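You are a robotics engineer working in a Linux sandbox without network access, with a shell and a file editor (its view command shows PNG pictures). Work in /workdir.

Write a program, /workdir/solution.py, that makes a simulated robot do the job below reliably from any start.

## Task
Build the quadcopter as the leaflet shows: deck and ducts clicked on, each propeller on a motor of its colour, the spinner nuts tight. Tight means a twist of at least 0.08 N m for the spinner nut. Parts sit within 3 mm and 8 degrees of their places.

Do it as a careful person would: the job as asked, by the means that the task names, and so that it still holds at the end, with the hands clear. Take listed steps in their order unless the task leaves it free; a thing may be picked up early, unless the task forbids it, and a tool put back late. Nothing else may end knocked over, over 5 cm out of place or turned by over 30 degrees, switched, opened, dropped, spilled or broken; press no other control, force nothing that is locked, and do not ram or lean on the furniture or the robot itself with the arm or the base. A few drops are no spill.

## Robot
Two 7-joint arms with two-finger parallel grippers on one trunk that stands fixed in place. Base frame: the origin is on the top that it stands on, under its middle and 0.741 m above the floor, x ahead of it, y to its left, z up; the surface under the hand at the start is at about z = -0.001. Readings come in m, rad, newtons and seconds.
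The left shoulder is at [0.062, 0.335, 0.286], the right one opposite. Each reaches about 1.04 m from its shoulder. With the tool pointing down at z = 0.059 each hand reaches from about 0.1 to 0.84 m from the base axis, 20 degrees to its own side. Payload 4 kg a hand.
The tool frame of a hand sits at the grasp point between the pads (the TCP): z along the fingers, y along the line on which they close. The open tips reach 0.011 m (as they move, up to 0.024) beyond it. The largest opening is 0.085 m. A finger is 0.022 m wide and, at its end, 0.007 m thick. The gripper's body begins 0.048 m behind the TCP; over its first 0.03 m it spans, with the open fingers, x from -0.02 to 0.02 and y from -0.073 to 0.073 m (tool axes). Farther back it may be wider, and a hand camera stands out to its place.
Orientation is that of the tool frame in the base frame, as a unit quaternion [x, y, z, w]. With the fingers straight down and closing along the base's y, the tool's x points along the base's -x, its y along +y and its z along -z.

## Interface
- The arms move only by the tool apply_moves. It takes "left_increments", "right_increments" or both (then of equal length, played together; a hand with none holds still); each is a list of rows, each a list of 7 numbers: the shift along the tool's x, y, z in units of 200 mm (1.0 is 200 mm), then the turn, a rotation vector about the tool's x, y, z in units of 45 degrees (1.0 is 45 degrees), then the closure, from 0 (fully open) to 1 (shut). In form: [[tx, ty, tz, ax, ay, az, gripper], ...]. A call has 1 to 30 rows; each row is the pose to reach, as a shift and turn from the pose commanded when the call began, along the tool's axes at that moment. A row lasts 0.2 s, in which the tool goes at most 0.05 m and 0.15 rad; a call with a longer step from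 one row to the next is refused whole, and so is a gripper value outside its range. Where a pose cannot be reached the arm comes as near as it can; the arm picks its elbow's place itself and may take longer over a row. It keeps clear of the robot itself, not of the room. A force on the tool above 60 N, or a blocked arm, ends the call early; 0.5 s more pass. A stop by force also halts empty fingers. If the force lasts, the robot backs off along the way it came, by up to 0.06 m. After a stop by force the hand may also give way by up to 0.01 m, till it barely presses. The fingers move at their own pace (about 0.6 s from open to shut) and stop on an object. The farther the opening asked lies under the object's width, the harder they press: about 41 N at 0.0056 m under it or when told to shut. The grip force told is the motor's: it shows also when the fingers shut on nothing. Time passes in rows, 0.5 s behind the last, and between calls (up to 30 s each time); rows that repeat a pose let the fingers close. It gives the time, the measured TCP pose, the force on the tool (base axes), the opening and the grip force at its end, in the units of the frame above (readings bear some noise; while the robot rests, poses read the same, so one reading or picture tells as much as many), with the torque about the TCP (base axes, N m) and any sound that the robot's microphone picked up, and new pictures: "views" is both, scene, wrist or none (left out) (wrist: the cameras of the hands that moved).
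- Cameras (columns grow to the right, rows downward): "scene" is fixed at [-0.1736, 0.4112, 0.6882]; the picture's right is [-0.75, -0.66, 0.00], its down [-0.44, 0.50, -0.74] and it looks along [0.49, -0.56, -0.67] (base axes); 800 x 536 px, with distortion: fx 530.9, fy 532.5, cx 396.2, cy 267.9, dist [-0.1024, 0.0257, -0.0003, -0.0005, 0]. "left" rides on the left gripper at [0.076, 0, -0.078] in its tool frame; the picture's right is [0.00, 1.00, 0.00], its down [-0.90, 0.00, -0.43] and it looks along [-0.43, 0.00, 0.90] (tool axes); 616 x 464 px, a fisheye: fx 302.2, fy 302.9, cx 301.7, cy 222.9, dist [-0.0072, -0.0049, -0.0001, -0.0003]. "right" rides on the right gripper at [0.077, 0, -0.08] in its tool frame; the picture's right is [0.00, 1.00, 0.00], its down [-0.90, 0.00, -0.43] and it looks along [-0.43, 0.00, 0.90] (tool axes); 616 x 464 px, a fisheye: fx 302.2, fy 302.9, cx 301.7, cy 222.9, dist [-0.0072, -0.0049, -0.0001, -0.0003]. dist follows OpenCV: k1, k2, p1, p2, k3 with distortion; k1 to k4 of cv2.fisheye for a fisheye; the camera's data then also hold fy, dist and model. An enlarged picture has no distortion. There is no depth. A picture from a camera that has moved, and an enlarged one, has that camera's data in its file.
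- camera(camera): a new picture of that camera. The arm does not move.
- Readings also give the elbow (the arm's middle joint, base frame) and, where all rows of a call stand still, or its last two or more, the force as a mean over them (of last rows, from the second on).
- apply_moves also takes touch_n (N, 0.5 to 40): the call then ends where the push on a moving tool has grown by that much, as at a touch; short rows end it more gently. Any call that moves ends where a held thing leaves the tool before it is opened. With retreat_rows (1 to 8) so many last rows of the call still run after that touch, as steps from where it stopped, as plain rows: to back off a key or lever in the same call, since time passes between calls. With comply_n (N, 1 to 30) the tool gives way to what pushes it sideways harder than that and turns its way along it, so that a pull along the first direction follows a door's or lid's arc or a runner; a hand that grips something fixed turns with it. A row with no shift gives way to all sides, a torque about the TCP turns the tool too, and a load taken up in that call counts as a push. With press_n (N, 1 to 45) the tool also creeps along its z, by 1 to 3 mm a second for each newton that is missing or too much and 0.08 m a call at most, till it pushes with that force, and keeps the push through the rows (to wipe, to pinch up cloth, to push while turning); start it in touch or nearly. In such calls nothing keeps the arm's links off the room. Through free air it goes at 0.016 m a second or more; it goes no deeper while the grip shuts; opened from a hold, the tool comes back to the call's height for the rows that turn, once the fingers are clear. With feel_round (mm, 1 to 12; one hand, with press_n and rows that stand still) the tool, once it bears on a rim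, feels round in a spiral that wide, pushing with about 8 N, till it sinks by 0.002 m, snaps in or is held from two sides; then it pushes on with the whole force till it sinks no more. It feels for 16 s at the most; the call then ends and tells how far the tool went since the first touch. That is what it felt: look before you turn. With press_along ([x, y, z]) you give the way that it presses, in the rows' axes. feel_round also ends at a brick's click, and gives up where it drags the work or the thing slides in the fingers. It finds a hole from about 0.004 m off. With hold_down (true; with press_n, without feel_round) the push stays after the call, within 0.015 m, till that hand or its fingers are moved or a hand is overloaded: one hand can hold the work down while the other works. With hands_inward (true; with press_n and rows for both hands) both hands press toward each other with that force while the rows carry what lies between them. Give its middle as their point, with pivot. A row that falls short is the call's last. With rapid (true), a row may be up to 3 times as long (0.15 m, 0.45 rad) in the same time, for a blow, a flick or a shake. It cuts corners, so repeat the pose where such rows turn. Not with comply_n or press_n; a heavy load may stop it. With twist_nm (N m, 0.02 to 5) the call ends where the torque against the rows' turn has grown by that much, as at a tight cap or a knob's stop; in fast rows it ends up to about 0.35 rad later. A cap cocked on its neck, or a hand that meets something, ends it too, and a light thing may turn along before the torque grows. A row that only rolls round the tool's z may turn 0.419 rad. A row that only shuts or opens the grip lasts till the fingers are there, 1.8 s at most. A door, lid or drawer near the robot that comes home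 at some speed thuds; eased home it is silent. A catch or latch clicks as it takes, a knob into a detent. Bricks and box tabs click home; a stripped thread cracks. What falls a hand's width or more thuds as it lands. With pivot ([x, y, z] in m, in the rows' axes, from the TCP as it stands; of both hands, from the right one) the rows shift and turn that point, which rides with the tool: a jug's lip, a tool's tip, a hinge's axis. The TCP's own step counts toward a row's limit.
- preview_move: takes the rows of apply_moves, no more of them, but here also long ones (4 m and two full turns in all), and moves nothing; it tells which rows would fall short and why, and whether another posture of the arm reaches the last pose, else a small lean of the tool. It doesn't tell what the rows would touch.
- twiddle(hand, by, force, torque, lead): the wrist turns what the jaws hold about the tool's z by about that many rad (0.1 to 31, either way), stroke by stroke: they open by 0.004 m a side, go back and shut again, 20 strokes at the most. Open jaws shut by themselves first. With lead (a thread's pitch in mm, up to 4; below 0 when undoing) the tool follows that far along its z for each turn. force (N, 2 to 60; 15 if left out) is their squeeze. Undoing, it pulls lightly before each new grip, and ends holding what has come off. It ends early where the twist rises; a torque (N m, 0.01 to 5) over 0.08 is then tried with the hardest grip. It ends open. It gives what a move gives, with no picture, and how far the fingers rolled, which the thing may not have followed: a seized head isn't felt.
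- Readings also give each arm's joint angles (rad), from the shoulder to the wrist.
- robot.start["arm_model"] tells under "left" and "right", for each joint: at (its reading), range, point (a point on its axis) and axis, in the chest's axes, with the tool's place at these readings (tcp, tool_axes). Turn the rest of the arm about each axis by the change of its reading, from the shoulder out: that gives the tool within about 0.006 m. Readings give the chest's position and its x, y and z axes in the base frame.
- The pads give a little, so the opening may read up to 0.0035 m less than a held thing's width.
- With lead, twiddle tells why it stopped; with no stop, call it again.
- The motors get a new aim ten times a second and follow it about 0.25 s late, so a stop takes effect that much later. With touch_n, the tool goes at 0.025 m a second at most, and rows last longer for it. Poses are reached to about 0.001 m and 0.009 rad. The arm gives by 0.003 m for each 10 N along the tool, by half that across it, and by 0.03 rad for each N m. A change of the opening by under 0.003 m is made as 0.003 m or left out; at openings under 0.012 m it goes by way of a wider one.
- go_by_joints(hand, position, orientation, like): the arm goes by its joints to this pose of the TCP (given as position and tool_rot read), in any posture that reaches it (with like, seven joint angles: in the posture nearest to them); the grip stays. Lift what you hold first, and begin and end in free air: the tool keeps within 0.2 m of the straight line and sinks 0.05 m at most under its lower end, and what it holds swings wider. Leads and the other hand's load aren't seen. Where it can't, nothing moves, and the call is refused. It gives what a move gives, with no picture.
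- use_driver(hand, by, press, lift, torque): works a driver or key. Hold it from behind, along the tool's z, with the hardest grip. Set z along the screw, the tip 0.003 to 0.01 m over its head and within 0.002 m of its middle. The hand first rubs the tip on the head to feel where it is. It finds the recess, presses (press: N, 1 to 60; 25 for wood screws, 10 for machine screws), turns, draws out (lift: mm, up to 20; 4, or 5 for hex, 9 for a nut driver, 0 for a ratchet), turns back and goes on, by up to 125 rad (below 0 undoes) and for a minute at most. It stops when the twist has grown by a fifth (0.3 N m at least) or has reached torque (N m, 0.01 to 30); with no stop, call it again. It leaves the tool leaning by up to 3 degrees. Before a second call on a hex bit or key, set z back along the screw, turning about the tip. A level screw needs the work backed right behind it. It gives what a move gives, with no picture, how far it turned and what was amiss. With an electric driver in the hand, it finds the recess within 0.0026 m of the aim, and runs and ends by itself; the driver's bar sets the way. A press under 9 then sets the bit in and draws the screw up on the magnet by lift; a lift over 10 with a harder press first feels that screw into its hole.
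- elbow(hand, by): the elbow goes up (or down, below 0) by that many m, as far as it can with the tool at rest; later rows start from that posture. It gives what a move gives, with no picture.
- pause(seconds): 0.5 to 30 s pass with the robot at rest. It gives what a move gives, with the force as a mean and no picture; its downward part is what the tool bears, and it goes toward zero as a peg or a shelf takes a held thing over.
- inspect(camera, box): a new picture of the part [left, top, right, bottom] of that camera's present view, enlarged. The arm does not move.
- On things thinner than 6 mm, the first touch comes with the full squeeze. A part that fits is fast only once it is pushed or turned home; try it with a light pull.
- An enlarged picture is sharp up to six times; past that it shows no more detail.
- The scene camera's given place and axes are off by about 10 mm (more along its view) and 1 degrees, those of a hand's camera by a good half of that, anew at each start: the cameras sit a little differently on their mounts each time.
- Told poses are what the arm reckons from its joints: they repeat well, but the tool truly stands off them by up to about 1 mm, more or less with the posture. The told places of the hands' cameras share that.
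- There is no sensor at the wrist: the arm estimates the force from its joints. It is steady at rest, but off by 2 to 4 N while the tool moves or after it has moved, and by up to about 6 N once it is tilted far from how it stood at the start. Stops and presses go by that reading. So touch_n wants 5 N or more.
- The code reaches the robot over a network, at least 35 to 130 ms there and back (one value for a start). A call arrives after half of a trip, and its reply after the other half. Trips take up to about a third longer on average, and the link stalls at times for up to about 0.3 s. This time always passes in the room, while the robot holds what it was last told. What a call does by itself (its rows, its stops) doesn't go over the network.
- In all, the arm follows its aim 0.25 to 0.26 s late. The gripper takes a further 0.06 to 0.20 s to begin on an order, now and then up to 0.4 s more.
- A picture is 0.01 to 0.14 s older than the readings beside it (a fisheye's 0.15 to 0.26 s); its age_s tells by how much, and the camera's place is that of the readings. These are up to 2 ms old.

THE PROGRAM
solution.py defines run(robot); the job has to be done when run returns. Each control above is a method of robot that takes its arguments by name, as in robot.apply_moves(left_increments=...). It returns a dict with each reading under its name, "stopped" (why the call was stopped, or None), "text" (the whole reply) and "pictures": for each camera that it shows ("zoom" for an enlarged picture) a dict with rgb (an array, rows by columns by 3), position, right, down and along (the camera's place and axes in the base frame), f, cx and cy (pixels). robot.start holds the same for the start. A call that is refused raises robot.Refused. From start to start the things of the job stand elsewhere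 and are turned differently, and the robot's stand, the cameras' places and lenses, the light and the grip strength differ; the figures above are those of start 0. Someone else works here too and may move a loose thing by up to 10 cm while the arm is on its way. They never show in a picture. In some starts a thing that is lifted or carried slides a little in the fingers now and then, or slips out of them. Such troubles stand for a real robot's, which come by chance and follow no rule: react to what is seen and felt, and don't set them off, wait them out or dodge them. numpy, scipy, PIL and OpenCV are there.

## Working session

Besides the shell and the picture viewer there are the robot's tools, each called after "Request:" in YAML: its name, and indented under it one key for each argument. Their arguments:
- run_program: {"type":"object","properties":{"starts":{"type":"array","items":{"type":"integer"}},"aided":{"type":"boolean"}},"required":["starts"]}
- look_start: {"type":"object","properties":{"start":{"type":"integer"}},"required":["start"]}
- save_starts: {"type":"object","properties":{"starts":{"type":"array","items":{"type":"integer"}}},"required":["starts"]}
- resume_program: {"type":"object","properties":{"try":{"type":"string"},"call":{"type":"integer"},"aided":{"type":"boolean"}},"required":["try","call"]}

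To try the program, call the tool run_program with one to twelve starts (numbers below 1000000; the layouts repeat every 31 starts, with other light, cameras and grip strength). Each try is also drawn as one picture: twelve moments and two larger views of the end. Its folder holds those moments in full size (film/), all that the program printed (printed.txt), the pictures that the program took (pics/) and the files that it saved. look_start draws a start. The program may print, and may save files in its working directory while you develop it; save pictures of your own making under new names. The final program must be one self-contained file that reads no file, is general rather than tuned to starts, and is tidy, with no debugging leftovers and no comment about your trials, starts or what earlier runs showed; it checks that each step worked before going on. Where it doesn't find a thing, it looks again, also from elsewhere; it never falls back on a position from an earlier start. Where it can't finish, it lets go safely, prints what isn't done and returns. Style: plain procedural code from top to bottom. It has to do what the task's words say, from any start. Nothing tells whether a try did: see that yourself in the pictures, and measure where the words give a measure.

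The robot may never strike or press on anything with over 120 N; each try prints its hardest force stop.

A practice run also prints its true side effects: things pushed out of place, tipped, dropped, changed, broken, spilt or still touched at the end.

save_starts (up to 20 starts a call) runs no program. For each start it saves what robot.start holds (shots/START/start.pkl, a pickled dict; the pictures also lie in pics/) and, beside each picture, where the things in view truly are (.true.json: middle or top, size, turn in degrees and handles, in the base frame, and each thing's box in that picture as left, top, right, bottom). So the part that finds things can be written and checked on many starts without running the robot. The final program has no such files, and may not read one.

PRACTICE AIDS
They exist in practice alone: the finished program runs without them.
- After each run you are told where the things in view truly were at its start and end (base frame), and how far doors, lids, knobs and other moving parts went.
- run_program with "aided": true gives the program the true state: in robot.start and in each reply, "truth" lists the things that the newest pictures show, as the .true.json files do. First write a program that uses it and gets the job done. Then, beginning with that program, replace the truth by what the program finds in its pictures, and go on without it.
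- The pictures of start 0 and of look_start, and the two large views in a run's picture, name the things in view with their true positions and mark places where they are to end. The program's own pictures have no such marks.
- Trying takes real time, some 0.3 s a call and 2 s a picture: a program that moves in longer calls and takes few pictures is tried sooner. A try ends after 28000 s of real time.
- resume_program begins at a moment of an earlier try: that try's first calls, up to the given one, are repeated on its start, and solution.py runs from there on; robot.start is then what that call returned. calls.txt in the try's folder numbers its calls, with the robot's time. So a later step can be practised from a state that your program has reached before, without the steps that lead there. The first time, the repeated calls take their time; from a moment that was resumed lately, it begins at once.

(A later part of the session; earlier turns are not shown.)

```bash
cd /workdir && cat src/d_vision.py src/f_measure.py
```

```text
# ---------------------------------------------------------------- pictures

def project(view, points):
    local = (points - view["pose"][:3, 3]) @ view["pose"][:3, :3]
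    x, y, z = local[..., 0], local[..., 1], local[..., 2]
    if view.get("model") == "fisheye":
        r = np.hypot(x, y) + 1e-9
        theta = np.arctan2(r, z)
        scale = theta * np.polyval([*view["dist"][::-1], 1], np.minimum(theta, 1.5) ** 2) / r
    else:
        scale = 1 / np.maximum(z, 1e-3)
    return np.stack([view["cx"] + view["f"] * x * scale, view["cy"] + view.get("fy", view["f"]) * y * scale], -1)


def in_picture(view, pixels, margin=0):
    rows, columns = view["rgb"].shape[:2]
    return ((pixels >= margin) & (pixels <= np.array([columns, rows]) - 1 - margin)).all(-1)


def sample(image, pixels):
    """The image at a two-dimensional array of pixels."""
    return cv2.remap(image, np.clip(pixels, -9, 9999).astype(np.float32), None, cv2.INTER_LINEAR,
                     borderMode=cv2.BORDER_REPLICATE)


def edge_offsets(view, points, normals, reach):
    """How far along its normal each contour sample finds an edge, and how clear that edge is (0 to 1)."""
    rays = points - view["pose"][:3, 3]
    pixel = np.median(np.linalg.norm(rays, axis=1)) / view["f"]
    step = max(0.7 * pixel, reach / 12)
    count = int(np.ceil(reach / step)) + 3
    offsets = np.arange(-count, count + 1) * step
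    image = cv2.GaussianBlur(view["rgb"].astype(np.float32), (0, 0), max(0.8, 0.7 * step / pixel))
    line = points[:, None] + offsets[None, :, None] * normals[:, None]
    along = np.cross(normals, unit(rays))[:, None]
    profile = sum(sample(image, project(view, line + k * along)) for k in (-0.3, 0, 0.3)) / 3 + 14
    change = (profile[:, 2:] - profile[:, :-2]) / ndimage.uniform_filter1d(profile, 15, axis=1)[:, 1:-1]
    light = change.mean(2, keepdims=True)
    strength = np.sqrt(light[..., 0] ** 2 + 3 * ((change - light) ** 2).sum(2))
    before, middle, after, offsets = strength[:, :-2], strength[:, 1:-1], strength[:, 2:], offsets[2:-2]
    clear = middle ** 2 / (middle ** 2 + 0.06 ** 2) * (middle > before) * (middle >= after)
    best = np.arange(len(points)), (clear * np.sqrt(middle) * np.exp(-(offsets / reach) ** 2)).argmax(1)
    fine = 0.5 * (before - after)[best] / np.minimum((before + after - 2 * middle)[best], -1e-6)
    return offsets[best[1]] + step * np.clip(fine, -0.5, 0.5), clear[best]


def chroma(rgb):
    level = np.log(cv2.GaussianBlur(rgb.astype(np.float32), (0, 0), 0.9) + 4)
    return level[..., [0, 2]] - level[..., [1]]


def colour_mask(view, colour):
    if "masks" not in view:
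        a, b = np.moveaxis(chroma(view["rgb"]) - np.float32(view["cast"]), 2, 0)
        hue, depth = (np.degrees(np.arctan2(-b, a)) + 60) % 360 - 60, np.hypot(a, b)
        warm, stray = 0.45 * a - 0.89 * b, np.abs(0.89 * a + 0.45 * b)
        lit = cv2.blur(view["rgb"].max(2), (3, 3)) > 16
        masks = {name: lit & (hue > low) & (hue < high) & (depth > least) for name, (low, high, least) in HUES.items()}
        masks["grey"] = (warm < 0.26) & (depth < 0.33)
        masks["wood"] = lit & (warm > 0.29) & (warm < 0.85) & (stray < 0.14)
        view["masks"] = {name: mask.astype(np.uint8) * 255 for name, mask in masks.items()}
    return view["masks"][colour]


def visible_patches(model, pose, view, others=()):
    """The places where a part should show its colour; a mirror shows that of the table where it looks down."""
    eye = view["pose"][:3, 3]
    points, normals = apply(pose, model["patches"][:, :3]), model["patches"][:, 3:6] @ pose[:3, :3].T
    rays = unit(eye - points)
    facing = (rays * normals).sum(1)
    seen = (facing > 0.35) & (normals[:, 2] > -0.2) & in_picture(view, project(view, points))
    if model["mirror"]:
        seen &= 2 * facing * normals[:, 2] - rays[:, 2] > 0.3
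    seen[seen] = ~hidden((points + 0.5 * normals)[seen], eye, [(model, pose), *others, *view["bodies"]])
    return points[seen], model["patches"][seen, 6].astype(int)


def colour_match(view, points, colours):
    """The share of the patches that show their colour; points holds one row of places for each trial."""
    total = np.zeros(len(points))
    for index in set(colours):
        total += sample(colour_mask(view, COLOURS[index]), project(view, points[:, colours == index])).sum(1) / 255
    return total / max(len(colours), 1)


def edge_directions(view, blur):
    """A picture of the edges' doubled direction, widened by blur pixels so that near misses still score."""
    level = cv2.GaussianBlur(np.log(view["rgb"].astype(np.float32) + 14), (0, 0), blur)
    light = level.mean(2, keepdims=True)
    level = 0.58 * light + 1.7 * (level - light)
    gx, gy = (cv2.Sobel(level, -1, *order) * (2.5 * blur / 8) for order in ((1, 0), (0, 1)))
    xx, yy, xy = (gx * gx).sum(2), (gy * gy).sum(2), (gx * gy).sum(2)
    peak = cv2.dilate(xx + yy, np.ones((2 * int(2 * blur) + 1,) * 2, np.uint8))
    return (np.stack([xx - yy, 2 * xy], -1) / (np.sqrt(peak * (xx + yy)) + 0.12 ** 2)[..., None]).astype(np.float32)


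def search(model, guesses, view, reach, step, axes=(X, Y), others=(), keep=3, taken=()):
    """Slides each guess over a grid along two axes and returns the poses that suit the picture best.

    Poses that would cover one of the taken places in the picture are left out.
    """
    pixel = np.linalg.norm(guesses[0][:3, 3] - view["pose"][:3, 3]) / view["f"]
    directions = edge_directions(view, max(1.0, 0.55 * step / pixel))
    ticks = np.arange(-np.ceil(reach / step), np.ceil(reach / step) + 1) * step
    grid = np.array([a * axes[0] + b * axes[1] for a in ticks for b in ticks if np.hypot(a, b) <= reach + step])[:, None]
    found = []
    for guess in guesses:
        points, normals = contours(model, guess, view, others)
        if len(points) < 12:
            continue
        stride = len(points) // 160 + 1
        points, normals = points[::stride], normals[::stride]
        nx, ny = unit(project(view, points + normals) - project(view, points)).T
        seen = sample(directions, project(view, points + grid))
        score = np.maximum(seen[..., 0] * (nx * nx - ny * ny) + seen[..., 1] * 2 * nx * ny, 0).mean(1)
        patches, colours = visible_patches(model, guess, view, others)
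        score += 0.6 * colour_match(view, patches + grid, colours)
        for place in taken:
            score[np.linalg.norm(project(view, guess[:3, 3] + grid[:, 0]) - project(view, place), axis=1) * pixel < 7] = 0
        found.append((score.max(), shift(*grid[score.argmax(), 0]) @ guess))
    best = []
    for _, pose in sorted(found, key=lambda entry: -entry[0]):
        if all(gap(pose, other)[0] > 4 or gap(pose, other)[1] > 20 * DEG for other in best):
            best.append(pose)
        if len(best) == keep:
            break
    return best


def fit(model, pose, views, spread, axes=HERE, others=(), reaches=(1.5, 0.9, 0.55, 0.35)):
    """Draws the model onto the edges in the views. Spread is how far (mm, then degrees) it is expected to move.

    Returns the pose, the shares of the edges and of the colours that agree, and what the pictures alone tell.
    """
    first = pose
    basis = np.kron(np.eye(2), axes[:3, :3])
    prior = basis @ np.diag((np.array(spread) * [1, 1, 1, DEG, DEG, DEG]) ** -2.0) @ basis.T
    for reach in reaches:
        rows, offsets, clear, scales = [], [], [], []
        for view in views:
            points, normals = contours(model, pose, view, others)
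            if len(points) >= 12:
                pixel = np.median(np.linalg.norm(points - view["pose"][:3, 3], axis=1)) / view["f"]
                offset, clarity = edge_offsets(view, points, normals, max(reach, 2.2 * pixel))
                rows.append(np.hstack([normals, np.cross(points - pose[:3, 3], normals)]))
                offsets.append(offset)
                clear.append(clarity)
                scales.append(np.full(len(points), max(reach, 2.2 * pixel)))
        if not rows:
            return {"pose": first, "edges": 0.0, "colours": 0.0, "score": 0.0, "certainty": np.zeros((6, 6))}
        rows, offsets, clear, scales = np.vstack(rows), np.hstack(offsets), np.hstack(clear), np.hstack(scales)
        back = np.r_[first[:3, 3] - pose[:3, 3], rotvec_of(first @ inverse(pose))]
        motion = np.zeros(6)
        for softness in (1, 0.7, 0.5, 0.4, 0.4, 0.4):
            weights = clear / (1 + ((offsets - rows @ motion) / (softness * scales)) ** 2) ** 2 / (0.12 + 0.25 * scales) ** 2
            certainty = rows.T @ (rows * weights[:, None])
            motion = np.linalg.solve(certainty + prior, rows.T @ (weights * offsets) + prior @ back)
        pose = nudged(pose, motion)
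    edges = np.mean((clear > 0.3) * np.exp(-((offsets - rows @ motion) / (0.8 * scales)) ** 2))
    patches = [(view, *visible_patches(model, pose, view, others)) for view in views]
    agreeing = sum(len(colours) * colour_match(view, points[None], colours)[0] for view, points, colours in patches)
    colours = agreeing / max(1, sum(len(entry[2]) for entry in patches))
    return {"pose": pose, "edges": edges, "colours": colours, "score": edges * min(1.0, 0.3 + colours), "certainty": certainty}


def best_fit(model, poses, views, spread, **more):
    fits = [fit(model, pose, views, spread, **more) for pose in poses]
    return max(fits, key=lambda result: result["score"], default={"score": 0.0, "edges": 0.0, "colours": 0.0})



# ---------------------------------------------------------------- measuring

def gripper_model(opening):
    """What the gripper hides from its camera."""
    model, half, tip = new_model(), opening / 2, tip_reach(opening)
    for side in (-1, 1):
        add_solid(model, shift(0, side * (half + 3.5)), 23.4, 8.2, 0, tip - 40, tip + 0.7)
        add_solid(model, shift(0, side * (half + 9)), 20, 12, 0, tip - 40, tip - 1)
        add_solid(model, shift(0, side * (half + 36)), 30, 72, 0, -80, tip - 33)
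    add_solid(model, HERE, 60, 90, 0, -200, -52)
    return finished(model)


def camera_at(hand, tool):
    """The hand's camera as it would stand with the tool at a pose."""
    arm = world["arms"][hand]
    return {**arm["lens"], "pose": tool @ arm["mount"] @ arm["error"], "bodies": [(gripper_model(opening_of(hand)), tool)]}


def balance(hand, picture):
    """Learns how far a camera's colours are off, from the picture that shows most of the wooden top before the robot."""
    arm, camera = world["arms"][hand], camera_at(hand, tool_pose(hand))
    cells = CELLS[(np.abs(CELLS - [275, 0, 0]) < [175, 260, 1]).all(2)]
    cells = cells[in_picture(camera, project(camera, cells), 20) & ~hidden(cells, camera["pose"][:3, 3], camera["bodies"])]
    if len(cells) > arm["wood"]:
        arm.update(wood=len(cells), cast=np.median(sample(chroma(picture["rgb"]), project(camera, cells)[None])[0], 0) - WOOD)


def view_of(hand, picture):
    arm, told = world["arms"][hand], told_pose(picture)
    tool = told @ inverse(arm["mount"])
    if arm["load"]:
        move_thing(arm["load"][0], tool @ arm["load"][1])
    return {**picture, "hand": hand, "told": told, "tool": tool, "pose": told @ arm["error"], "cast": arm["cast"],
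            "bodies": [(gripper_model(opening_of(hand)), tool)]}


def close_up(hand, points, margin):
    """An enlarged picture of some points in the room and a margin round them."""
    camera = camera_at(hand, tool_pose(hand))
    rows, columns = camera["rgb"].shape[:2]
    pixels = project(camera, np.atleast_2d(points))
    margin *= camera["f"] / np.linalg.norm(np.atleast_2d(points) - camera["pose"][:3, 3], axis=1).min()
    half = int(np.clip(np.ptp(pixels, axis=0).max() / 2 + margin, 45, 190))
    u, v = (int(value) for value in np.clip((pixels.min(0) + pixels.max(0)) / 2, half, [columns - half, 0.86 * rows - half]))
    reply = world["robot"].inspect(camera=hand, box=[u - half, v - half, u + half, v + half])
    return view_of(hand, reply["pictures"]["zoom"])


def portrait(hand, model, pose, margin):
    """An enlarged picture of what the hand's camera should see of a part."""
    points = contours(model, pose, camera_at(hand, tool_pose(hand)))[0]
    return close_up(hand, points if len(points) else pose[:3, 3], margin)


def things_of(name, *states):
    return [thing for thing in world["things"] if name in (None, thing["kind"]) and (not states or thing["state"] in states)]


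def move_thing(thing, pose):
    """Notes a new pose; what sits on the frame goes with it."""
    thing["pose"] = pose
    for part in world["things"]:
        if thing["kind"] == "frame" and part["state"] == "seated":
            part["pose"] = pose @ part["on_frame"]


def model_of(name):
    """The model to look for; that of the frame includes the parts that sit on it."""
    model = KINDS[name]["model"]
    for thing in world["things"]:
        if name == "frame" and thing["state"] == "seated":
            part, at = KINDS[thing["kind"]]["model"], thing["on_frame"]
            model = {**model, "solids": model["solids"] + [(solid[0] @ inverse(at), *solid[1:]) for solid in part["solids"]]}
            for key, ways in (("edges", (3, 6)), ("limbs", (3,)), ("patches", (3,))):
                rows = part[key].copy()
                rows[:, :3] = apply(at, rows[:, :3])
                for k in ways:
                    rows[:, k:k + 3] = rows[:, k:k + 3] @ at[:3, :3].T
                model[key] = np.vstack([model[key], rows])
    return model


def neighbours(thing, place):
    """The other parts that may hide some of a thing at a place."""
    reach = KINDS[thing["kind"]]["radius"] + 70
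    return [(KINDS[other["kind"]]["model"], other["pose"]) for other in world["things"]
            if other is not thing and other["state"] != "lost" and (thing["kind"], other["state"]) != ("frame", "seated")
            and np.linalg.norm(middle_of(other) - place) < reach + KINDS[other["kind"]]["radius"]]


def turned(name, pose, rotvec):
    """The pose turned about the part's middle."""
    middle = apply(pose, KINDS[name]["height"] / 2 * Z)
    return shift(*middle) @ turn(rotvec) @ shift(*-middle) @ pose


def at_rest(name, pose, table):
    """The nearest pose in which the part lies flat on the table or its holder; None if it lies askew."""
    for rest in KINDS[name]["rests"]:
        flat = turn(Z * yaw_of(pose @ inverse(rest))) @ rest
        flat[:3, 3] = *pose[:2, 3], table + rest[2, 3]
        distance, angle = gap(flat, pose)
        if distance < 5 and angle < 7 * DEG:
            return flat
    return None


def agrees(found, least=0.52):
    return found["edges"] > least and found["edges"] + found["colours"] / 3 > 0.74


def sight(hand, thing, reach):
    """Measures a resting part anew, up to reach from where it was; False if it is not there."""
    name = thing["kind"]
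    model = model_of(name)
    view, others = portrait(hand, model, thing["pose"], reach + 3), neighbours(thing, middle_of(thing))
    flat = at_rest(name, thing["pose"], world["arms"][hand]["table"])
    pose, spread = (thing["pose"], (4, 4, 2, 6, 6, 8)) if flat is None else (flat, (4, 4, 0.3, 0.1, 0.1, 8))
    step = 1.5 / KINDS[name]["radius"]
    guesses = [turned(name, pose, Z * k * step) for k in range(-5, 6)]
    found = fit(model, pose, [view], spread, others=others)
    if found["edges"] < 0.65 or gap(found["pose"], pose)[0] > 1.2:
        starts = search(model, guesses, view, reach, 1.2, others=others)
        found = best_fit(model, starts + [pose], [view], spread, others=others)
    if agrees(found):
        move_thing(thing, found["pose"])
    return agrees(found)


def sight_load(hand):
    """Measures how a part sits in the hand; False if it is not there."""
    arm = world["arms"][hand]
    thing, held = arm["load"]
    name = thing["kind"]
    model = model_of(name)
    view = portrait(hand, model, tool_pose(hand) @ held, 8)
    tool, pose, others = view["tool"], thing["pose"], neighbours(thing, middle_of(thing))
    found = fit(model, pose, [view], (1.5, 0.5, 0.3, 1, 2, 4), axes=tool, others=others)
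    if found["edges"] < 0.68 or gap(found["pose"], pose)[0] > 1.2:
        rolls = range(-20, 21, 4) if name in ("orange", "green") else [0]
        for pitches, margin in (([0], 0.0), ([-20, -15, -10, -5, 5, 10, 15, 20], 0.05)):
            guesses = [turned(name, shift(*z * tool[:3, 2]) @ pose @ turn(Z * roll * DEG), pitch * DEG * tool[:3, 1])
                       for pitch in pitches for z in (-2, 0, 2, 4, 6) for roll in rolls]
            starts = search(model, guesses, view, 6, 1.0, axes=(tool[:3, 0], tool[:3, 1] / 4), others=others)
            slid = best_fit(model, starts + [pose], [view], (2, 0.5, 1.5, 1, 5, 4), axes=tool, others=others)
            found = slid if slid["score"] > found["score"] + margin else found
    if agrees(found):
        arm["load"] = thing, inverse(tool) @ found["pose"]
        move_thing(thing, found["pose"])
    return agrees(found)


def solve_mount(hand, sightings, pose):
    """The error of the camera's mount and the flat pose of a part that reconcile several sightings of it."""
    def error_of(values):
        return shift(*values[:3]) @ turn(values[3:6] / 200)

    def pose_of(values):
        return shift(*values[6:9]) @ turn(Z * values[9] / 200)

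    def misfit(values):
        rows = [values[:6] / [5, 5, 5, 2, 2, 2]]
        for view, found in sightings:
            seen = view["told"] @ error_of(values) @ inverse(view["pose"]) @ found["pose"]
            doubt = 4 * np.linalg.inv(found["certainty"] + 1e-6 * np.eye(6)) + np.diag([0.15] * 3 + [0.002] * 3) ** 2
            difference = np.r_[seen[:3, 3] - values[6:9], rotvec_of(seen @ inverse(pose_of(values)))]
            rows.append(np.linalg.solve(np.linalg.cholesky(doubt), difference))
        return np.hstack(rows)

    solution = least_squares(misfit, np.r_[np.zeros(6), pose[:3, 3], 200 * yaw_of(pose)], loss="soft_l1", f_scale=2)
    return error_of(solution.x), pose_of(solution.x), np.abs(solution.fun).max()


def calibrate(hand, thing):
    """Learns how the hand's camera sits on its mount, and the table's height, by looking at one part from all sides."""
    arm, name, sightings, mounts = world["arms"][hand], thing["kind"], [], []
    middle, model = middle_of(thing), model_of(name)
    bearing = np.arctan2(*(middle - shoulder_of(hand))[1::-1])
    stands = [shift(*middle) @ pointing(bearing + yaw * DEG, tilt * DEG) @ shift(-aside, 0, -height) for yaw, tilt, aside, height in
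              ((0, 0, 30, 190), (115, 0, 0, 75), (0, 0, 0, 75), (-115, 0, 0, 75), (-90, -18, 0, 85), (-90, 25, 0, 85),
               (0, 25, 0, 85), (0, -18, 0, 85))]
    stands = [stand for stand in stands if clear_posture(hand, [stand], 85, berth=10) is not None][:6]
    if len(stands) < 5 or not park(other_hand(hand)):
        return False
    pose, error = thing["pose"], arm["error"]
    for stand in stands:
        if travel(hand, stand):
            view = close_up(hand, middle_of(thing, pose), KINDS[name]["radius"] + 24)
            view["pose"] = view["told"] @ error
            guesses = [shift(0, 0, z) @ turned(name, pose, Z * a * DEG) for a in (-3, 3) for z in (-9, 0, 9)]
            starts = search(model, guesses, view, 28, 2, keep=1)
            found = best_fit(model, starts, [view], (8, 8, 8, 2, 2, 8), reaches=(3, 1.5, 0.9, 0.55, 0.35))
            if not agrees(found):
                thing["state"] = "lost"
                return False
            sightings.append((view, found))
            mounts.append(inverse(tool_pose(hand)) @ view["told"])
            error, pose, worst = solve_mount(hand, sightings, pose)
    if len(sightings) < 5 or worst > 8:
        return False
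    mount = shift(*np.mean(mounts, 0)[:3, 3]) @ turn(np.mean([rotvec_of(mount) for mount in mounts], 0))
    arm.update(error=error, mount=mount, table=pose[2, 3], calibrated=True)
    world["table"] = np.mean([arm["table"] for arm in world["arms"].values() if arm["calibrated"]])
    return True
```

```bash
cd /workdir && cat src/e_arms.py
```

```text
# ---------------------------------------------------------------- what is known of the robot and the room

OVERHEAD = 76
LEAFLET = 240
SLIDE = 42
CELL = 4.0
CELLS = np.moveaxis(np.mgrid[-200:1000:CELL, -1000:760:CELL, 0:1], 0, 3)[:, :, 0]
world = {}


def note(reply):
    """Keeps the readings of a reply."""
    world["readings"].update({key: value for key, value in reply.items() if key != "pictures"})
    heard = [line for line in reply["text"].splitlines() if line.startswith("heard")]
    world["snapped"] |= any("snap" in line or "click" in line for line in heard)
    return reply


def reading(hand, name):
    return np.array(world["readings"][f"{hand}_{name}"], float)


def tool_pose(hand):
    return shift(*1000 * reading(hand, "position")) @ turn(Rotation.from_quat(reading(hand, "tool_rot")).as_rotvec())


def opening_of(hand):
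    return 1000 * float(reading(hand, "opening"))


def joints_of(hand):
    return reading(hand, "joint angles")


def other_hand(hand):
    return "left" if hand == "right" else "right"


def told_pose(picture):
    axes = Rotation.from_matrix(np.array([picture["right"], picture["down"], picture["along"]]).T)
    return shift(*1000 * np.array(picture["position"])) @ turn(axes.as_rotvec())


def set_up(robot):
    world.clear()
    world.update(robot=robot, readings={}, arms={}, views=[], fixtures=[], room=None, taken=[], slot=None, table=0.0,
                 snapped=False, foreign=np.False_, dice=np.random.default_rng(0))
    world["things"] = [{"kind": name, "pose": None, "state": "lost", "faint": False, "dropped": False, "failures": [], "moves": 0}
                       for name, facts in KINDS.items() for _ in range(facts["count"])]
    note(robot.start)
    chest = shift(*1000 * np.array(robot.start["chest position"]))
    chest[:3, :3] = np.array(robot.start["chest axes"]).T
    for hand in HANDS:
        told, picture = robot.start["arm_model"][hand], robot.start["pictures"][hand]
        world["arms"][hand] = {
            "at": np.array(told["at"]), "range": np.array(told["range"]), "tool": tool_pose(hand), "aim": tool_pose(hand), "samples": 1,
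            "points": apply(chest, 1000 * np.array(told["point"])), "axes": unit(np.array(told["axis"]) @ chest[:3, :3].T),
            "lens": picture, "mount": inverse(tool_pose(hand)) @ told_pose(picture), "error": np.eye(4),
            "cast": np.zeros(2), "wood": 0, "table": 0.0, "closure": 0.0, "load": None, "width": 0.0,
            "parked": False, "calibrated": False, "met": []}
        home = shift(290, 70, 340) @ pointing(0.3) if hand == "left" else shift(340, 80, 580) @ pointing(0.25, 0.35)
        world["arms"][hand]["home"] = posture(hand, shift(*shoulder_of(hand)[:2]) @ home)
    world["fixtures"].append((stand_model(), HERE))


# ---------------------------------------------------------------- reach

def forward(hand, joints):
    """For rows of joint angles: the tool's poses, and a point on each joint's axis with that axis."""
    arm = world["arms"][hand]
    change = np.atleast_2d(joints) - arm["at"]
    steps = np.tile(np.eye(4), (len(change), 7, 1, 1))
    steps[..., :3, :3] = Rotation.from_rotvec((change[..., None] * arm["axes"]).reshape(-1, 3)).as_matrix().reshape(-1, 7, 3, 3)
    steps[..., :3, 3] = arm["points"] - np.einsum("nkij,kj->nki", steps[..., :3, :3], arm["points"])
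    for k in range(1, 7):
        steps[:, k] = steps[:, k - 1] @ steps[:, k]
    points = np.einsum("nkij,kj->nki", steps[..., :3, :3], arm["points"]) + steps[..., :3, 3]
    return steps[:, 6] @ arm["tool"], points, np.einsum("nkij,kj->nki", steps[..., :3, :3], arm["axes"])


def shoulder_of(hand):
    points = world["arms"][hand]["points"]
    return np.r_[points[0, :2], points[1, 2]]


def in_reach(hand, pose):
    wrist = apply(pose, -309.5 * Z) - shoulder_of(hand)
    return 262 < np.linalg.norm(wrist) < 722 and np.hypot(*wrist[:2]) > 150


def rough_postures(hand, pose):
    """The two postures with the elbow up that bring the tool near a pose, the one with the easier wrist first."""
    wrist = apply(pose, -309.5 * Z) - shoulder_of(hand)
    span, sense = np.linalg.norm(wrist), np.sign(world["arms"][hand]["axes"][0, 2])
    lean = np.arccos(wrist[2] / span) - np.arccos((421 ** 2 + span ** 2 - 314 ** 2) / (2 * 421 * span))
    arm = [sense * np.arctan2(wrist[1], wrist[0]), lean, 0, np.arccos((span ** 2 - 421 ** 2 - 314 ** 2) / (2 * 421 * 314))]
    rest = inverse(forward(hand, arm + [0, 0, 0])[0][0]) @ pose
    rolls, pitch = -sense * np.arctan2([rest[1, 2], rest[2, 1]], [rest[0, 2], -rest[2, 0]]), np.arccos(np.clip(rest[2, 2], -1, 1))
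    both = np.r_[arm, rolls[0], -pitch, rolls[1]], np.r_[arm, wrap(rolls[0] + PI), pitch, wrap(rolls[1] + PI)]
    return sorted(both, key=lambda joints: abs(joints[4]) - 0.5 * np.sign(joints[5]))


def limits_of(hand):
    return world["arms"][hand]["range"].T + np.outer([1, -1], [0.95, 0.05, 1.5, 0.04, 0.4, 0.06, 0.15])


def posture(hand, pose, like=None, swivel=0.0):
    """Joint angles that put the tool at the pose, or None: like some given ones, or else with the elbow up and swivelled."""
    if not in_reach(hand, pose):
        return None
    limits, firmness = limits_of(hand), np.array([0, 0, 1, 0, 0.08, 0, 0])
    for joints in rough_postures(hand, pose) if like is None else [like]:
        if (np.abs(np.clip(joints, *limits) - joints) > 0.3 + abs(swivel)).any():
            continue
        wish = swivel * np.eye(7)[2] if like is None else like
        for _ in range(20):
            tool, points, axes = (value[0] for value in forward(hand, joints))
            error = np.r_[(pose[:3, 3] - tool[:3, 3]) / 300, rotvec_of(pose @ inverse(tool))]
            jacobian = np.hstack([np.cross(axes, tool[:3, 3] - points) / 300, axes]).T
            step = np.linalg.solve(jacobian.T @ jacobian + 2e-4 * np.diag(firmness + 0.1),
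                                   jacobian.T @ error + 2e-4 * firmness * (wish - joints))
            joints = joints + step * min(1, 0.5 / (np.abs(step).max() + 1e-9))
            if np.abs(step).max() < 0.004:
                break
        joints = wrap(joints) if like is None else joints
        if np.abs(np.clip(joints, *limits) - joints).max() <= (0 if like is None else 0.025) and np.linalg.norm(error) < 0.01:
            return joints
    return None


def pointing(yaw, tilt=0.0):
    """The tool pointing down with its camera toward yaw; a tilt above zero brings the camera on top."""
    return turn(Z * yaw) @ turn(X * PI) @ turn(Y * tilt)


# ---------------------------------------------------------------- keeping clear

def tip_reach(opening):
    """How far the finger tips stand beyond the TCP."""
    return np.sqrt(57.15 ** 2 - (opening / 2 - 5.4) ** 2) - 32.4


def hand_balls(opening):
    """Balls (x, y, z, radius) that fill the gripper in the tool's axes."""
    half, tip, balls = opening / 2, tip_reach(opening), []
    for side in (-1, 1):
        balls += [(x, side * (half + y), tip - 1, 1) for x in (-10, -5, 0, 5, 10) for y in (1, 6)]
        balls += [(x, side * (half + 3.5), tip - z, 3.5) for x in (-7.5, 7.5) for z in (5, 11, 18, 26, 34)]
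        balls += [(0, side * (half + 7.5), tip - z, 6) for z in (10, 20, 30)]
        balls += [(x, side * (half + 9), tip - 45, 8.5) for x in (-9, 9)]
        for x, y, z in np.linspace((7, half + 25, tip - 51), (10, min(56 + half / 4, 64), -62 - 0.54 * half), 5):
            balls += [(x, side * y, z, 8.5), (-x, side * y, z, 8.5)]
        balls += [(0, side * 45, -77, 15), (0, side * (half / 2 + 10), -58, 20), (0, side * 23, -85, 22), (57, side * 30, -155, 22)]
    balls += [(-41, 0, -93, 20), (-41, 0, -112, 20), (81, 0, -98, 22), (55, 0, -114, 12), (57, 0, -155, 22)]
    return np.array(balls + [(0, 0, -z, 41) for z in (125, 160, 200, 240, 275)], float)


def balls_on_tool(tools, opening, load=None):
    """For rows of tool poses: the centres of the balls that fill the gripper and outline its load, and their radii.

    The load is a thing and its pose in the tool's axes.
    """
    balls, tools = hand_balls(opening), np.asarray(tools)
    if load:
        rim = apply(load[1], model_of(load[0]["kind"])["edges"][::5, :3])
        balls = np.vstack([balls, np.c_[rim, np.zeros(len(rim))]])
    return np.einsum("nij,kj->nki", tools[:, :3, :3], balls[:, :3]) + tools[:, None, :3, 3], balls[:, 3]


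def balls_on_links(hand, joints):
    """For rows of joint angles: the centres of the balls that fill the arm, and their radii; the last twelve are its base."""
    _, points, axes = forward(hand, joints)
    centres, radii = [], []
    for joint, radius in ((5, 42), (3, 50), (1, 50)):
        centres += [points[:, [joint]] + side * 22 * axes[:, [joint]] for side in (-1, 1)]
        radii += [radius] * 2
        if joint > 1:
            centres += [points[:, [joint]] * (1 - t) + points[:, [joint - 2]] * t for t in np.arange(1, 7) / 7]
            radii += [radius] * 6
    centres += [np.tile([*shoulder_of(hand)[:2], z], (len(points), 1, 1)) for z in range(240, 0, -30)]
    return np.concatenate(centres, 1), np.array(radii + [49] * 8)


def arm_balls(hand, joints, opening):
    """The balls of the gripper and the arm together."""
    parts = balls_on_tool(forward(hand, joints)[0], opening), balls_on_links(hand, joints)
    return tuple(np.hstack(values) for values in zip(*parts))


def distance_to(model, pose, points):
    local = apply(inverse(pose), points)
    nearest = np.full(len(points), 1e4)
    for at, hx, hy, corner, z0, z1, wall in model["solids"]:
        x, y, z = apply(at, local).T
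        dx, dy, dz = np.abs(x) - hx, np.abs(y) - hy, np.maximum(z0 - z, z - z1)
        side = np.hypot(np.maximum(dx, 0), np.maximum(dy, 0)) + np.minimum(np.maximum(dx, dy), 0) - corner
        side = np.maximum(side, -side - wall)
        nearest = np.minimum(nearest, np.hypot(np.maximum(side, 0), np.maximum(dz, 0)) + np.minimum(np.maximum(side, dz), 0))
    return nearest


def stand_model():
    """The camera mast between the arms and the plates under them."""
    model = new_model()
    add_solid(model, HERE, 124, 124, 62, -20, 106)
    add_solid(model, shift(-30), 202, 76, 16, 54, 141)
    add_solid(model, shift(0, 0, 80) @ turn(-Y * 15 * DEG), 72, 72, 36, 0, 700)
    add_solid(model, shift(-130), 200, 200, 30, 700, 950)
    for hand in HANDS:
        add_solid(model, shift(*shoulder_of(hand)[:2]), 92, 92, 0, -20, -4)
    return finished(model)


def middle_of(thing, pose=None):
    return apply(thing["pose"] if pose is None else pose, KINDS[thing["kind"]]["height"] / 2 * Z)


def on_map(values, points):
    return ndimage.map_coordinates(values, ((points - CELLS[0, 0])[:, :2] / CELL).T, order=1, mode="nearest")


def room_distance(points):
    """The distance to the walls, to the leaflets that lean back from the bare top, and to whatever else stands on it."""
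    room, height = world["room"], points[:, 2] - world["table"]
    if room is None:
        return height - 280
    depth, side = (points @ room["axes"])[:, :2].T
    leaning = on_map(room["leaflets"], points + (10 - 0.57 * np.clip(height, 0, 270))[:, None] * room["axes"][:, 0]) - 1
    return np.min([side - room["right"] + 2, room["back"] - depth + 2, np.maximum(leaning, height - 275),
                   np.maximum(on_map(room["clutter"], points), height - 135)], axis=0)


def room_round(hand, points, sizes, ignore, berth, rival_joints, floor):
    """The room (mm) that balls of a hand or its arm have beyond the berth. Below zero is too near.

    The other arm counts as parked unless its joint angles are given. Floor is a least height over the table.
    """
    room = np.minimum(points[:, 2] - world["arms"][hand]["table"] - floor + 2, room_distance(points)) - berth
    for model, pose in world["fixtures"]:
        room = np.minimum(room, distance_to(model, pose, points) - min(berth, 8))
    for thing in things_of(None, "loose") + things_of(None, "seated") * all(skipped["kind"] != "frame" for skipped in ignore):
        if not any(thing is skipped for skipped in ignore):
            near = np.linalg.norm(points - middle_of(thing), axis=1) < KINDS[thing["kind"]]["radius"] + sizes + berth + 30
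            if near.any():
                room[near] = np.minimum(room[near], distance_to(KINDS[thing["kind"]]["model"], thing["pose"], points[near]) - berth)
    rival = other_hand(hand)
    theirs, radii = arm_balls(rival, world["arms"][rival]["home"] if rival_joints is None else rival_joints, opening_of(rival))
    apart = cdist(points, theirs[0, radii > 8]) - radii[radii > 8]
    return np.minimum(room, apart.min(1) - 30) - sizes


def hand_room(hand, tools, opening, load=None, ignore=(), berth=1.0, rival_joints=None, floor=0.0):
    """For rows of tool poses: the room that the gripper and its load have."""
    centres, radii = balls_on_tool(tools, opening, load)
    points, sizes = centres.reshape(-1, 3), np.tile(radii + 1.5 * (radii > 8), len(centres))
    offsets = points - shoulder_of(hand)
    base = np.minimum(np.hypot(np.hypot(*offsets.T[:2]), np.maximum(offsets[:, 2], 0)) - 49, np.linalg.norm(offsets, axis=1) - 80)
    room = room_round(hand, points, sizes, [*ignore, *(load or ())[:1]], berth, rival_joints, floor)
    return np.minimum(room, base - sizes - berth).reshape(len(centres), -1).min(1)


def arm_room(hand, joints, berth=1.0, rival_joints=None):
    """For rows of joint angles: the room that the arm's links have; postures in which it has met something are barred."""
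    centres, radii = balls_on_links(hand, joints)
    sizes = np.tile(radii[:-12] + 20, len(centres))
    room = room_round(hand, centres[:, :-12].reshape(-1, 3), sizes, (), berth, rival_joints, 0).reshape(len(centres), -1)
    barred = [np.linalg.norm(centres - met, axis=2).max(1) - 50 for met in world["arms"][hand]["met"]]
    return np.min([room.min(1), *barred], axis=0)


def free_posture(hand, poses, berth=1.0):
    """Joint angles for the first of some nearby poses, from which the arm's links stay clear in all of them; or None."""
    for swivel in (0, 0.4, -0.4, 0.8, -0.8, 1.2, -1.2) if all(in_reach(hand, pose) for pose in poses) else ():
        first = posture(hand, poses[0], swivel=swivel)
        if first is not None and arm_room(hand, first, berth)[0] >= 0:
            others = [posture(hand, pose, first) for pose in poses[1:]]
            if all(joints is not None and arm_room(hand, joints, berth)[0] >= 0 for joints in others):
                return first
    return None


def clear_posture(hand, poses, opening, load=None, ignore=(), berth=1.0):
    """Like free_posture, but the hand has to be clear too."""
    if all(in_reach(hand, pose) for pose in poses) and hand_room(hand, poses, opening, load, ignore, berth).min() >= 0:
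        return free_posture(hand, poses, berth)
    return None


def can_glide(hand, pose, ignore=()):
    """Whether hand and arm stay clear if they go on from where they are to a nearby pose."""
    joints = posture(hand, pose, joints_of(hand))
    return (joints is not None and arm_room(hand, joints)[0] > -10
            and hand_room(hand, [pose], opening_of(hand), ignore=ignore)[0] > -2)


def between(a, b):
    return np.linspace(a, b, int(np.abs((b - a) * [1, 1, 0.6, 1, 0.6, 0.6, 0.25]).max() / 0.03) + 3)


def detours(hand, ends):
    """Postures to head for from either end of a way, by turns: first above and behind the ends, then ever farther off."""
    tools, dice = forward(hand, ends)[0], world["dice"]
    for (up, back), k in itertools.product(((60, 0), (160, 0), (30, 60), (60, 150)), range(2)):
        yield posture(hand, shift(0, 0, up) @ tools[k] @ shift(0, 0, -back), ends[k])
    for spread in np.linspace(0.3, 1.2, 70):
        for k in range(2):
            aside = spread * np.r_[dice.normal(0, 100, 2), dice.uniform(20, 300), dice.normal(0, 0.4, 3)]
            yield posture(hand, nudged(tools[k], aside), ends[k])
        for k in range(2):
            yield ends[k] + spread * dice.normal(0, 0.6, 7)
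        for k in range(2):
            mixture = np.clip(dice.uniform(-0.5, 1.3, 7), 0, 1)
            yield ends[k] + mixture * ((ends[1 - k] if dice.uniform() < 0.5 else world["arms"][hand]["home"]) - ends[k])


def find_route(hand, goal):
    """Postures from the present one to the goal with a free straight way from each to the next, or None.

    The way stays high and gives everything a wide berth, except near an end that is itself low or tight.
    """
    ends, rival, opening, load = [joints_of(hand), goal], joints_of(other_hand(hand)), opening_of(hand), world["arms"][hand]["load"]

    def room(path):
        tools = forward(hand, path)[0]
        centres, radii = balls_on_tool(tools, opening, load)
        height = (centres[..., 2] - radii).min(1) - world["table"] - OVERHEAD
        return np.c_[hand_room(hand, tools, opening, load, (), 10, rival), arm_room(hand, path, 10, rival), height], tools[:, :3, 3]

    def farthest(a, b):
        path = between(a, b)
        spare, places = room(path)
        least = tight - [1.5, 3, 10] + np.maximum(cdist(places, end_places)[..., None] - [150, 150, 0], 0) * [0.06, 0.06, 0.7]
        blocked = np.flatnonzero((spare < np.minimum(least.min(1), 0)).any(1))
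        return b if not len(blocked) else path[blocked[0] - 2] if blocked[0] > 2 else None

    def grow(tree, toward):
        way = min(tree, key=lambda way: np.linalg.norm((way[-1] - toward) * [1, 1.5, 0.6, 1, 0.6, 0.6, 0.25]))
        reached = farthest(way[-1], toward)
        if reached is not None:
            tree.append([*way, reached])
        return reached

    tight, end_places = room(ends)
    if farthest(*ends) is goal:
        return ends
    trees = [[[end]] for end in ends]
    for k, joints in enumerate(detours(hand, ends)):
        node = None if joints is None else grow(trees[k % 2], np.clip(joints, *limits_of(hand)))
        if node is not None and grow(trees[1 - k % 2], node) is node:
            ahead, route = trees[0][-1][1:] + trees[1][-1][-2::-1], ends[:1]
            while ahead:
                skip = next((n for n in range(len(ahead) - 1, 0, -1) if farthest(route[-1], ahead[n]) is ahead[n]), 0)
                route, ahead = [*route, ahead[skip]], ahead[skip + 1:]
            return route
    return None


# ---------------------------------------------------------------- moving

def track_aim(hand, aim=None):
    """Keeps up with the commanded pose, from which rows count; aim is where the last call should have left it.

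    The joints move in steps, so the readings scatter round that pose and are averaged.
    """
    arm, told = world["arms"][hand], tool_pose(hand)
    if aim is None or gap(aim, told)[0] > 1.6 or gap(aim, told)[1] > 0.012:
        arm.update(aim=told, samples=0)
    else:
        arm["samples"] = min(arm["samples"] + 1, 3 if gap(aim, arm["aim"])[0] > 100 else 6)
        arm["aim"] = nudged(aim, np.r_[told[:3, 3] - aim[:3, 3], rotvec_of(told @ inverse(aim))] / arm["samples"])


def send(hand, poses, **options):
    """Takes the tool through the poses; the reply tells if it was stopped."""
    arm = world["arms"][hand]
    for first in range(0, len(poses), 30):
        part = poses[first:first + 30]
        steps = [inverse(arm["aim"]) @ pose for pose in part]
        rows = [np.r_[step[:3, 3] / 200, rotvec_of(step) / (PI / 4), arm["closure"]].tolist() for step in steps]
        reply = note(world["robot"].apply_moves(**{f"{hand}_increments": rows}, **options))
        track_aim(hand, None if reply["stopped"] or "press_n" in options else part[-1])
        if reply["stopped"] or gap(tool_pose(hand), part[-1])[0] > 8 or gap(tool_pose(hand), part[-1])[1] > 0.03:
            break
    return reply


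def glide(hand, pose, step=15.0, **options):
    """Goes to the pose in a straight line, by so many mm a row."""
    start = world["arms"][hand]["aim"]
    distance, angle = gap(start, pose)
    count = int(max(distance / step, angle / 0.1)) + 1
    motion = np.r_[pose[:3, 3] - start[:3, 3], rotvec_of(pose @ inverse(start))]
    return send(hand, [nudged(start, motion * (k + 1) / count) for k in range(count)] + [pose], **options)


def arrive(hand, pose, step=8.0):
    return not glide(hand, pose, step)["stopped"] and gap(tool_pose(hand), pose)[0] < 2


def set_opening(hand, opening):
    arm = world["arms"][hand]
    arm["closure"] = float(np.clip(1 - opening / 85.5, 0, 1))
    return send(hand, [arm["aim"]])


def swing(hand, joints, pose=None):
    """Goes to a posture by the joints, in stages so short that the tool stays near a straight line."""
    start = joints_of(hand)
    tools = forward(hand, np.linspace(start, joints, 9))[0]
    places, pose = tools[:, :3, 3], tools[-1] if pose is None else pose
    if np.linalg.norm(places - np.linspace(places[0], places[-1], 9), axis=1).max() > 140 or places[:, 2].min() < places[::8, 2].min() - 30:
        return swing(hand, (start + joints) / 2) and swing(hand, joints, pose)
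    try:
        reply = note(world["robot"].go_by_joints(hand=hand, position=(pose[:3, 3] / 1000).tolist(), like=joints.tolist(),
                                                 orientation=Rotation.from_matrix(pose[:3, :3]).as_quat().tolist()))
    except world["robot"].Refused:
        if np.abs(joints - start).max() > 0.6:
            return swing(hand, (start + joints) / 2) and swing(hand, joints, pose)
        return not send(hand, [*forward(hand, between(start, joints))[0], pose])["stopped"] and gap(tool_pose(hand), pose)[0] < 2
    track_aim(hand, None if reply["stopped"] else pose)
    if reply["stopped"] and "left the tool" not in reply["stopped"]:
        world["arms"][hand]["met"].append(balls_on_links(hand, joints_of(hand) + 0.1 * unit(joints - start))[0])
    return not reply["stopped"]


def travel(hand, pose, *onward):
    """Takes the tool to a pose in free air, ready to glide onward, along a way that keeps clear of everything known."""
    world["arms"][hand]["parked"] = False
    ready = free_posture(hand, [*onward, pose])
    ready = free_posture(hand, [*onward, pose], -8) if ready is None else ready
    goal = None if ready is None else posture(hand, pose, ready)
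    route = None if goal is None else find_route(hand, goal)
    return route is not None and all(swing(hand, joints) for joints in route[1:-1]) and swing(hand, goal, pose)


def park(hand):
    """Puts an arm where it is out of the other one's way."""
    arm = world["arms"][hand]
    if not arm["parked"]:
        arm["parked"] = travel(hand, forward(hand, arm["home"])[0][0])
    return arm["parked"]
```

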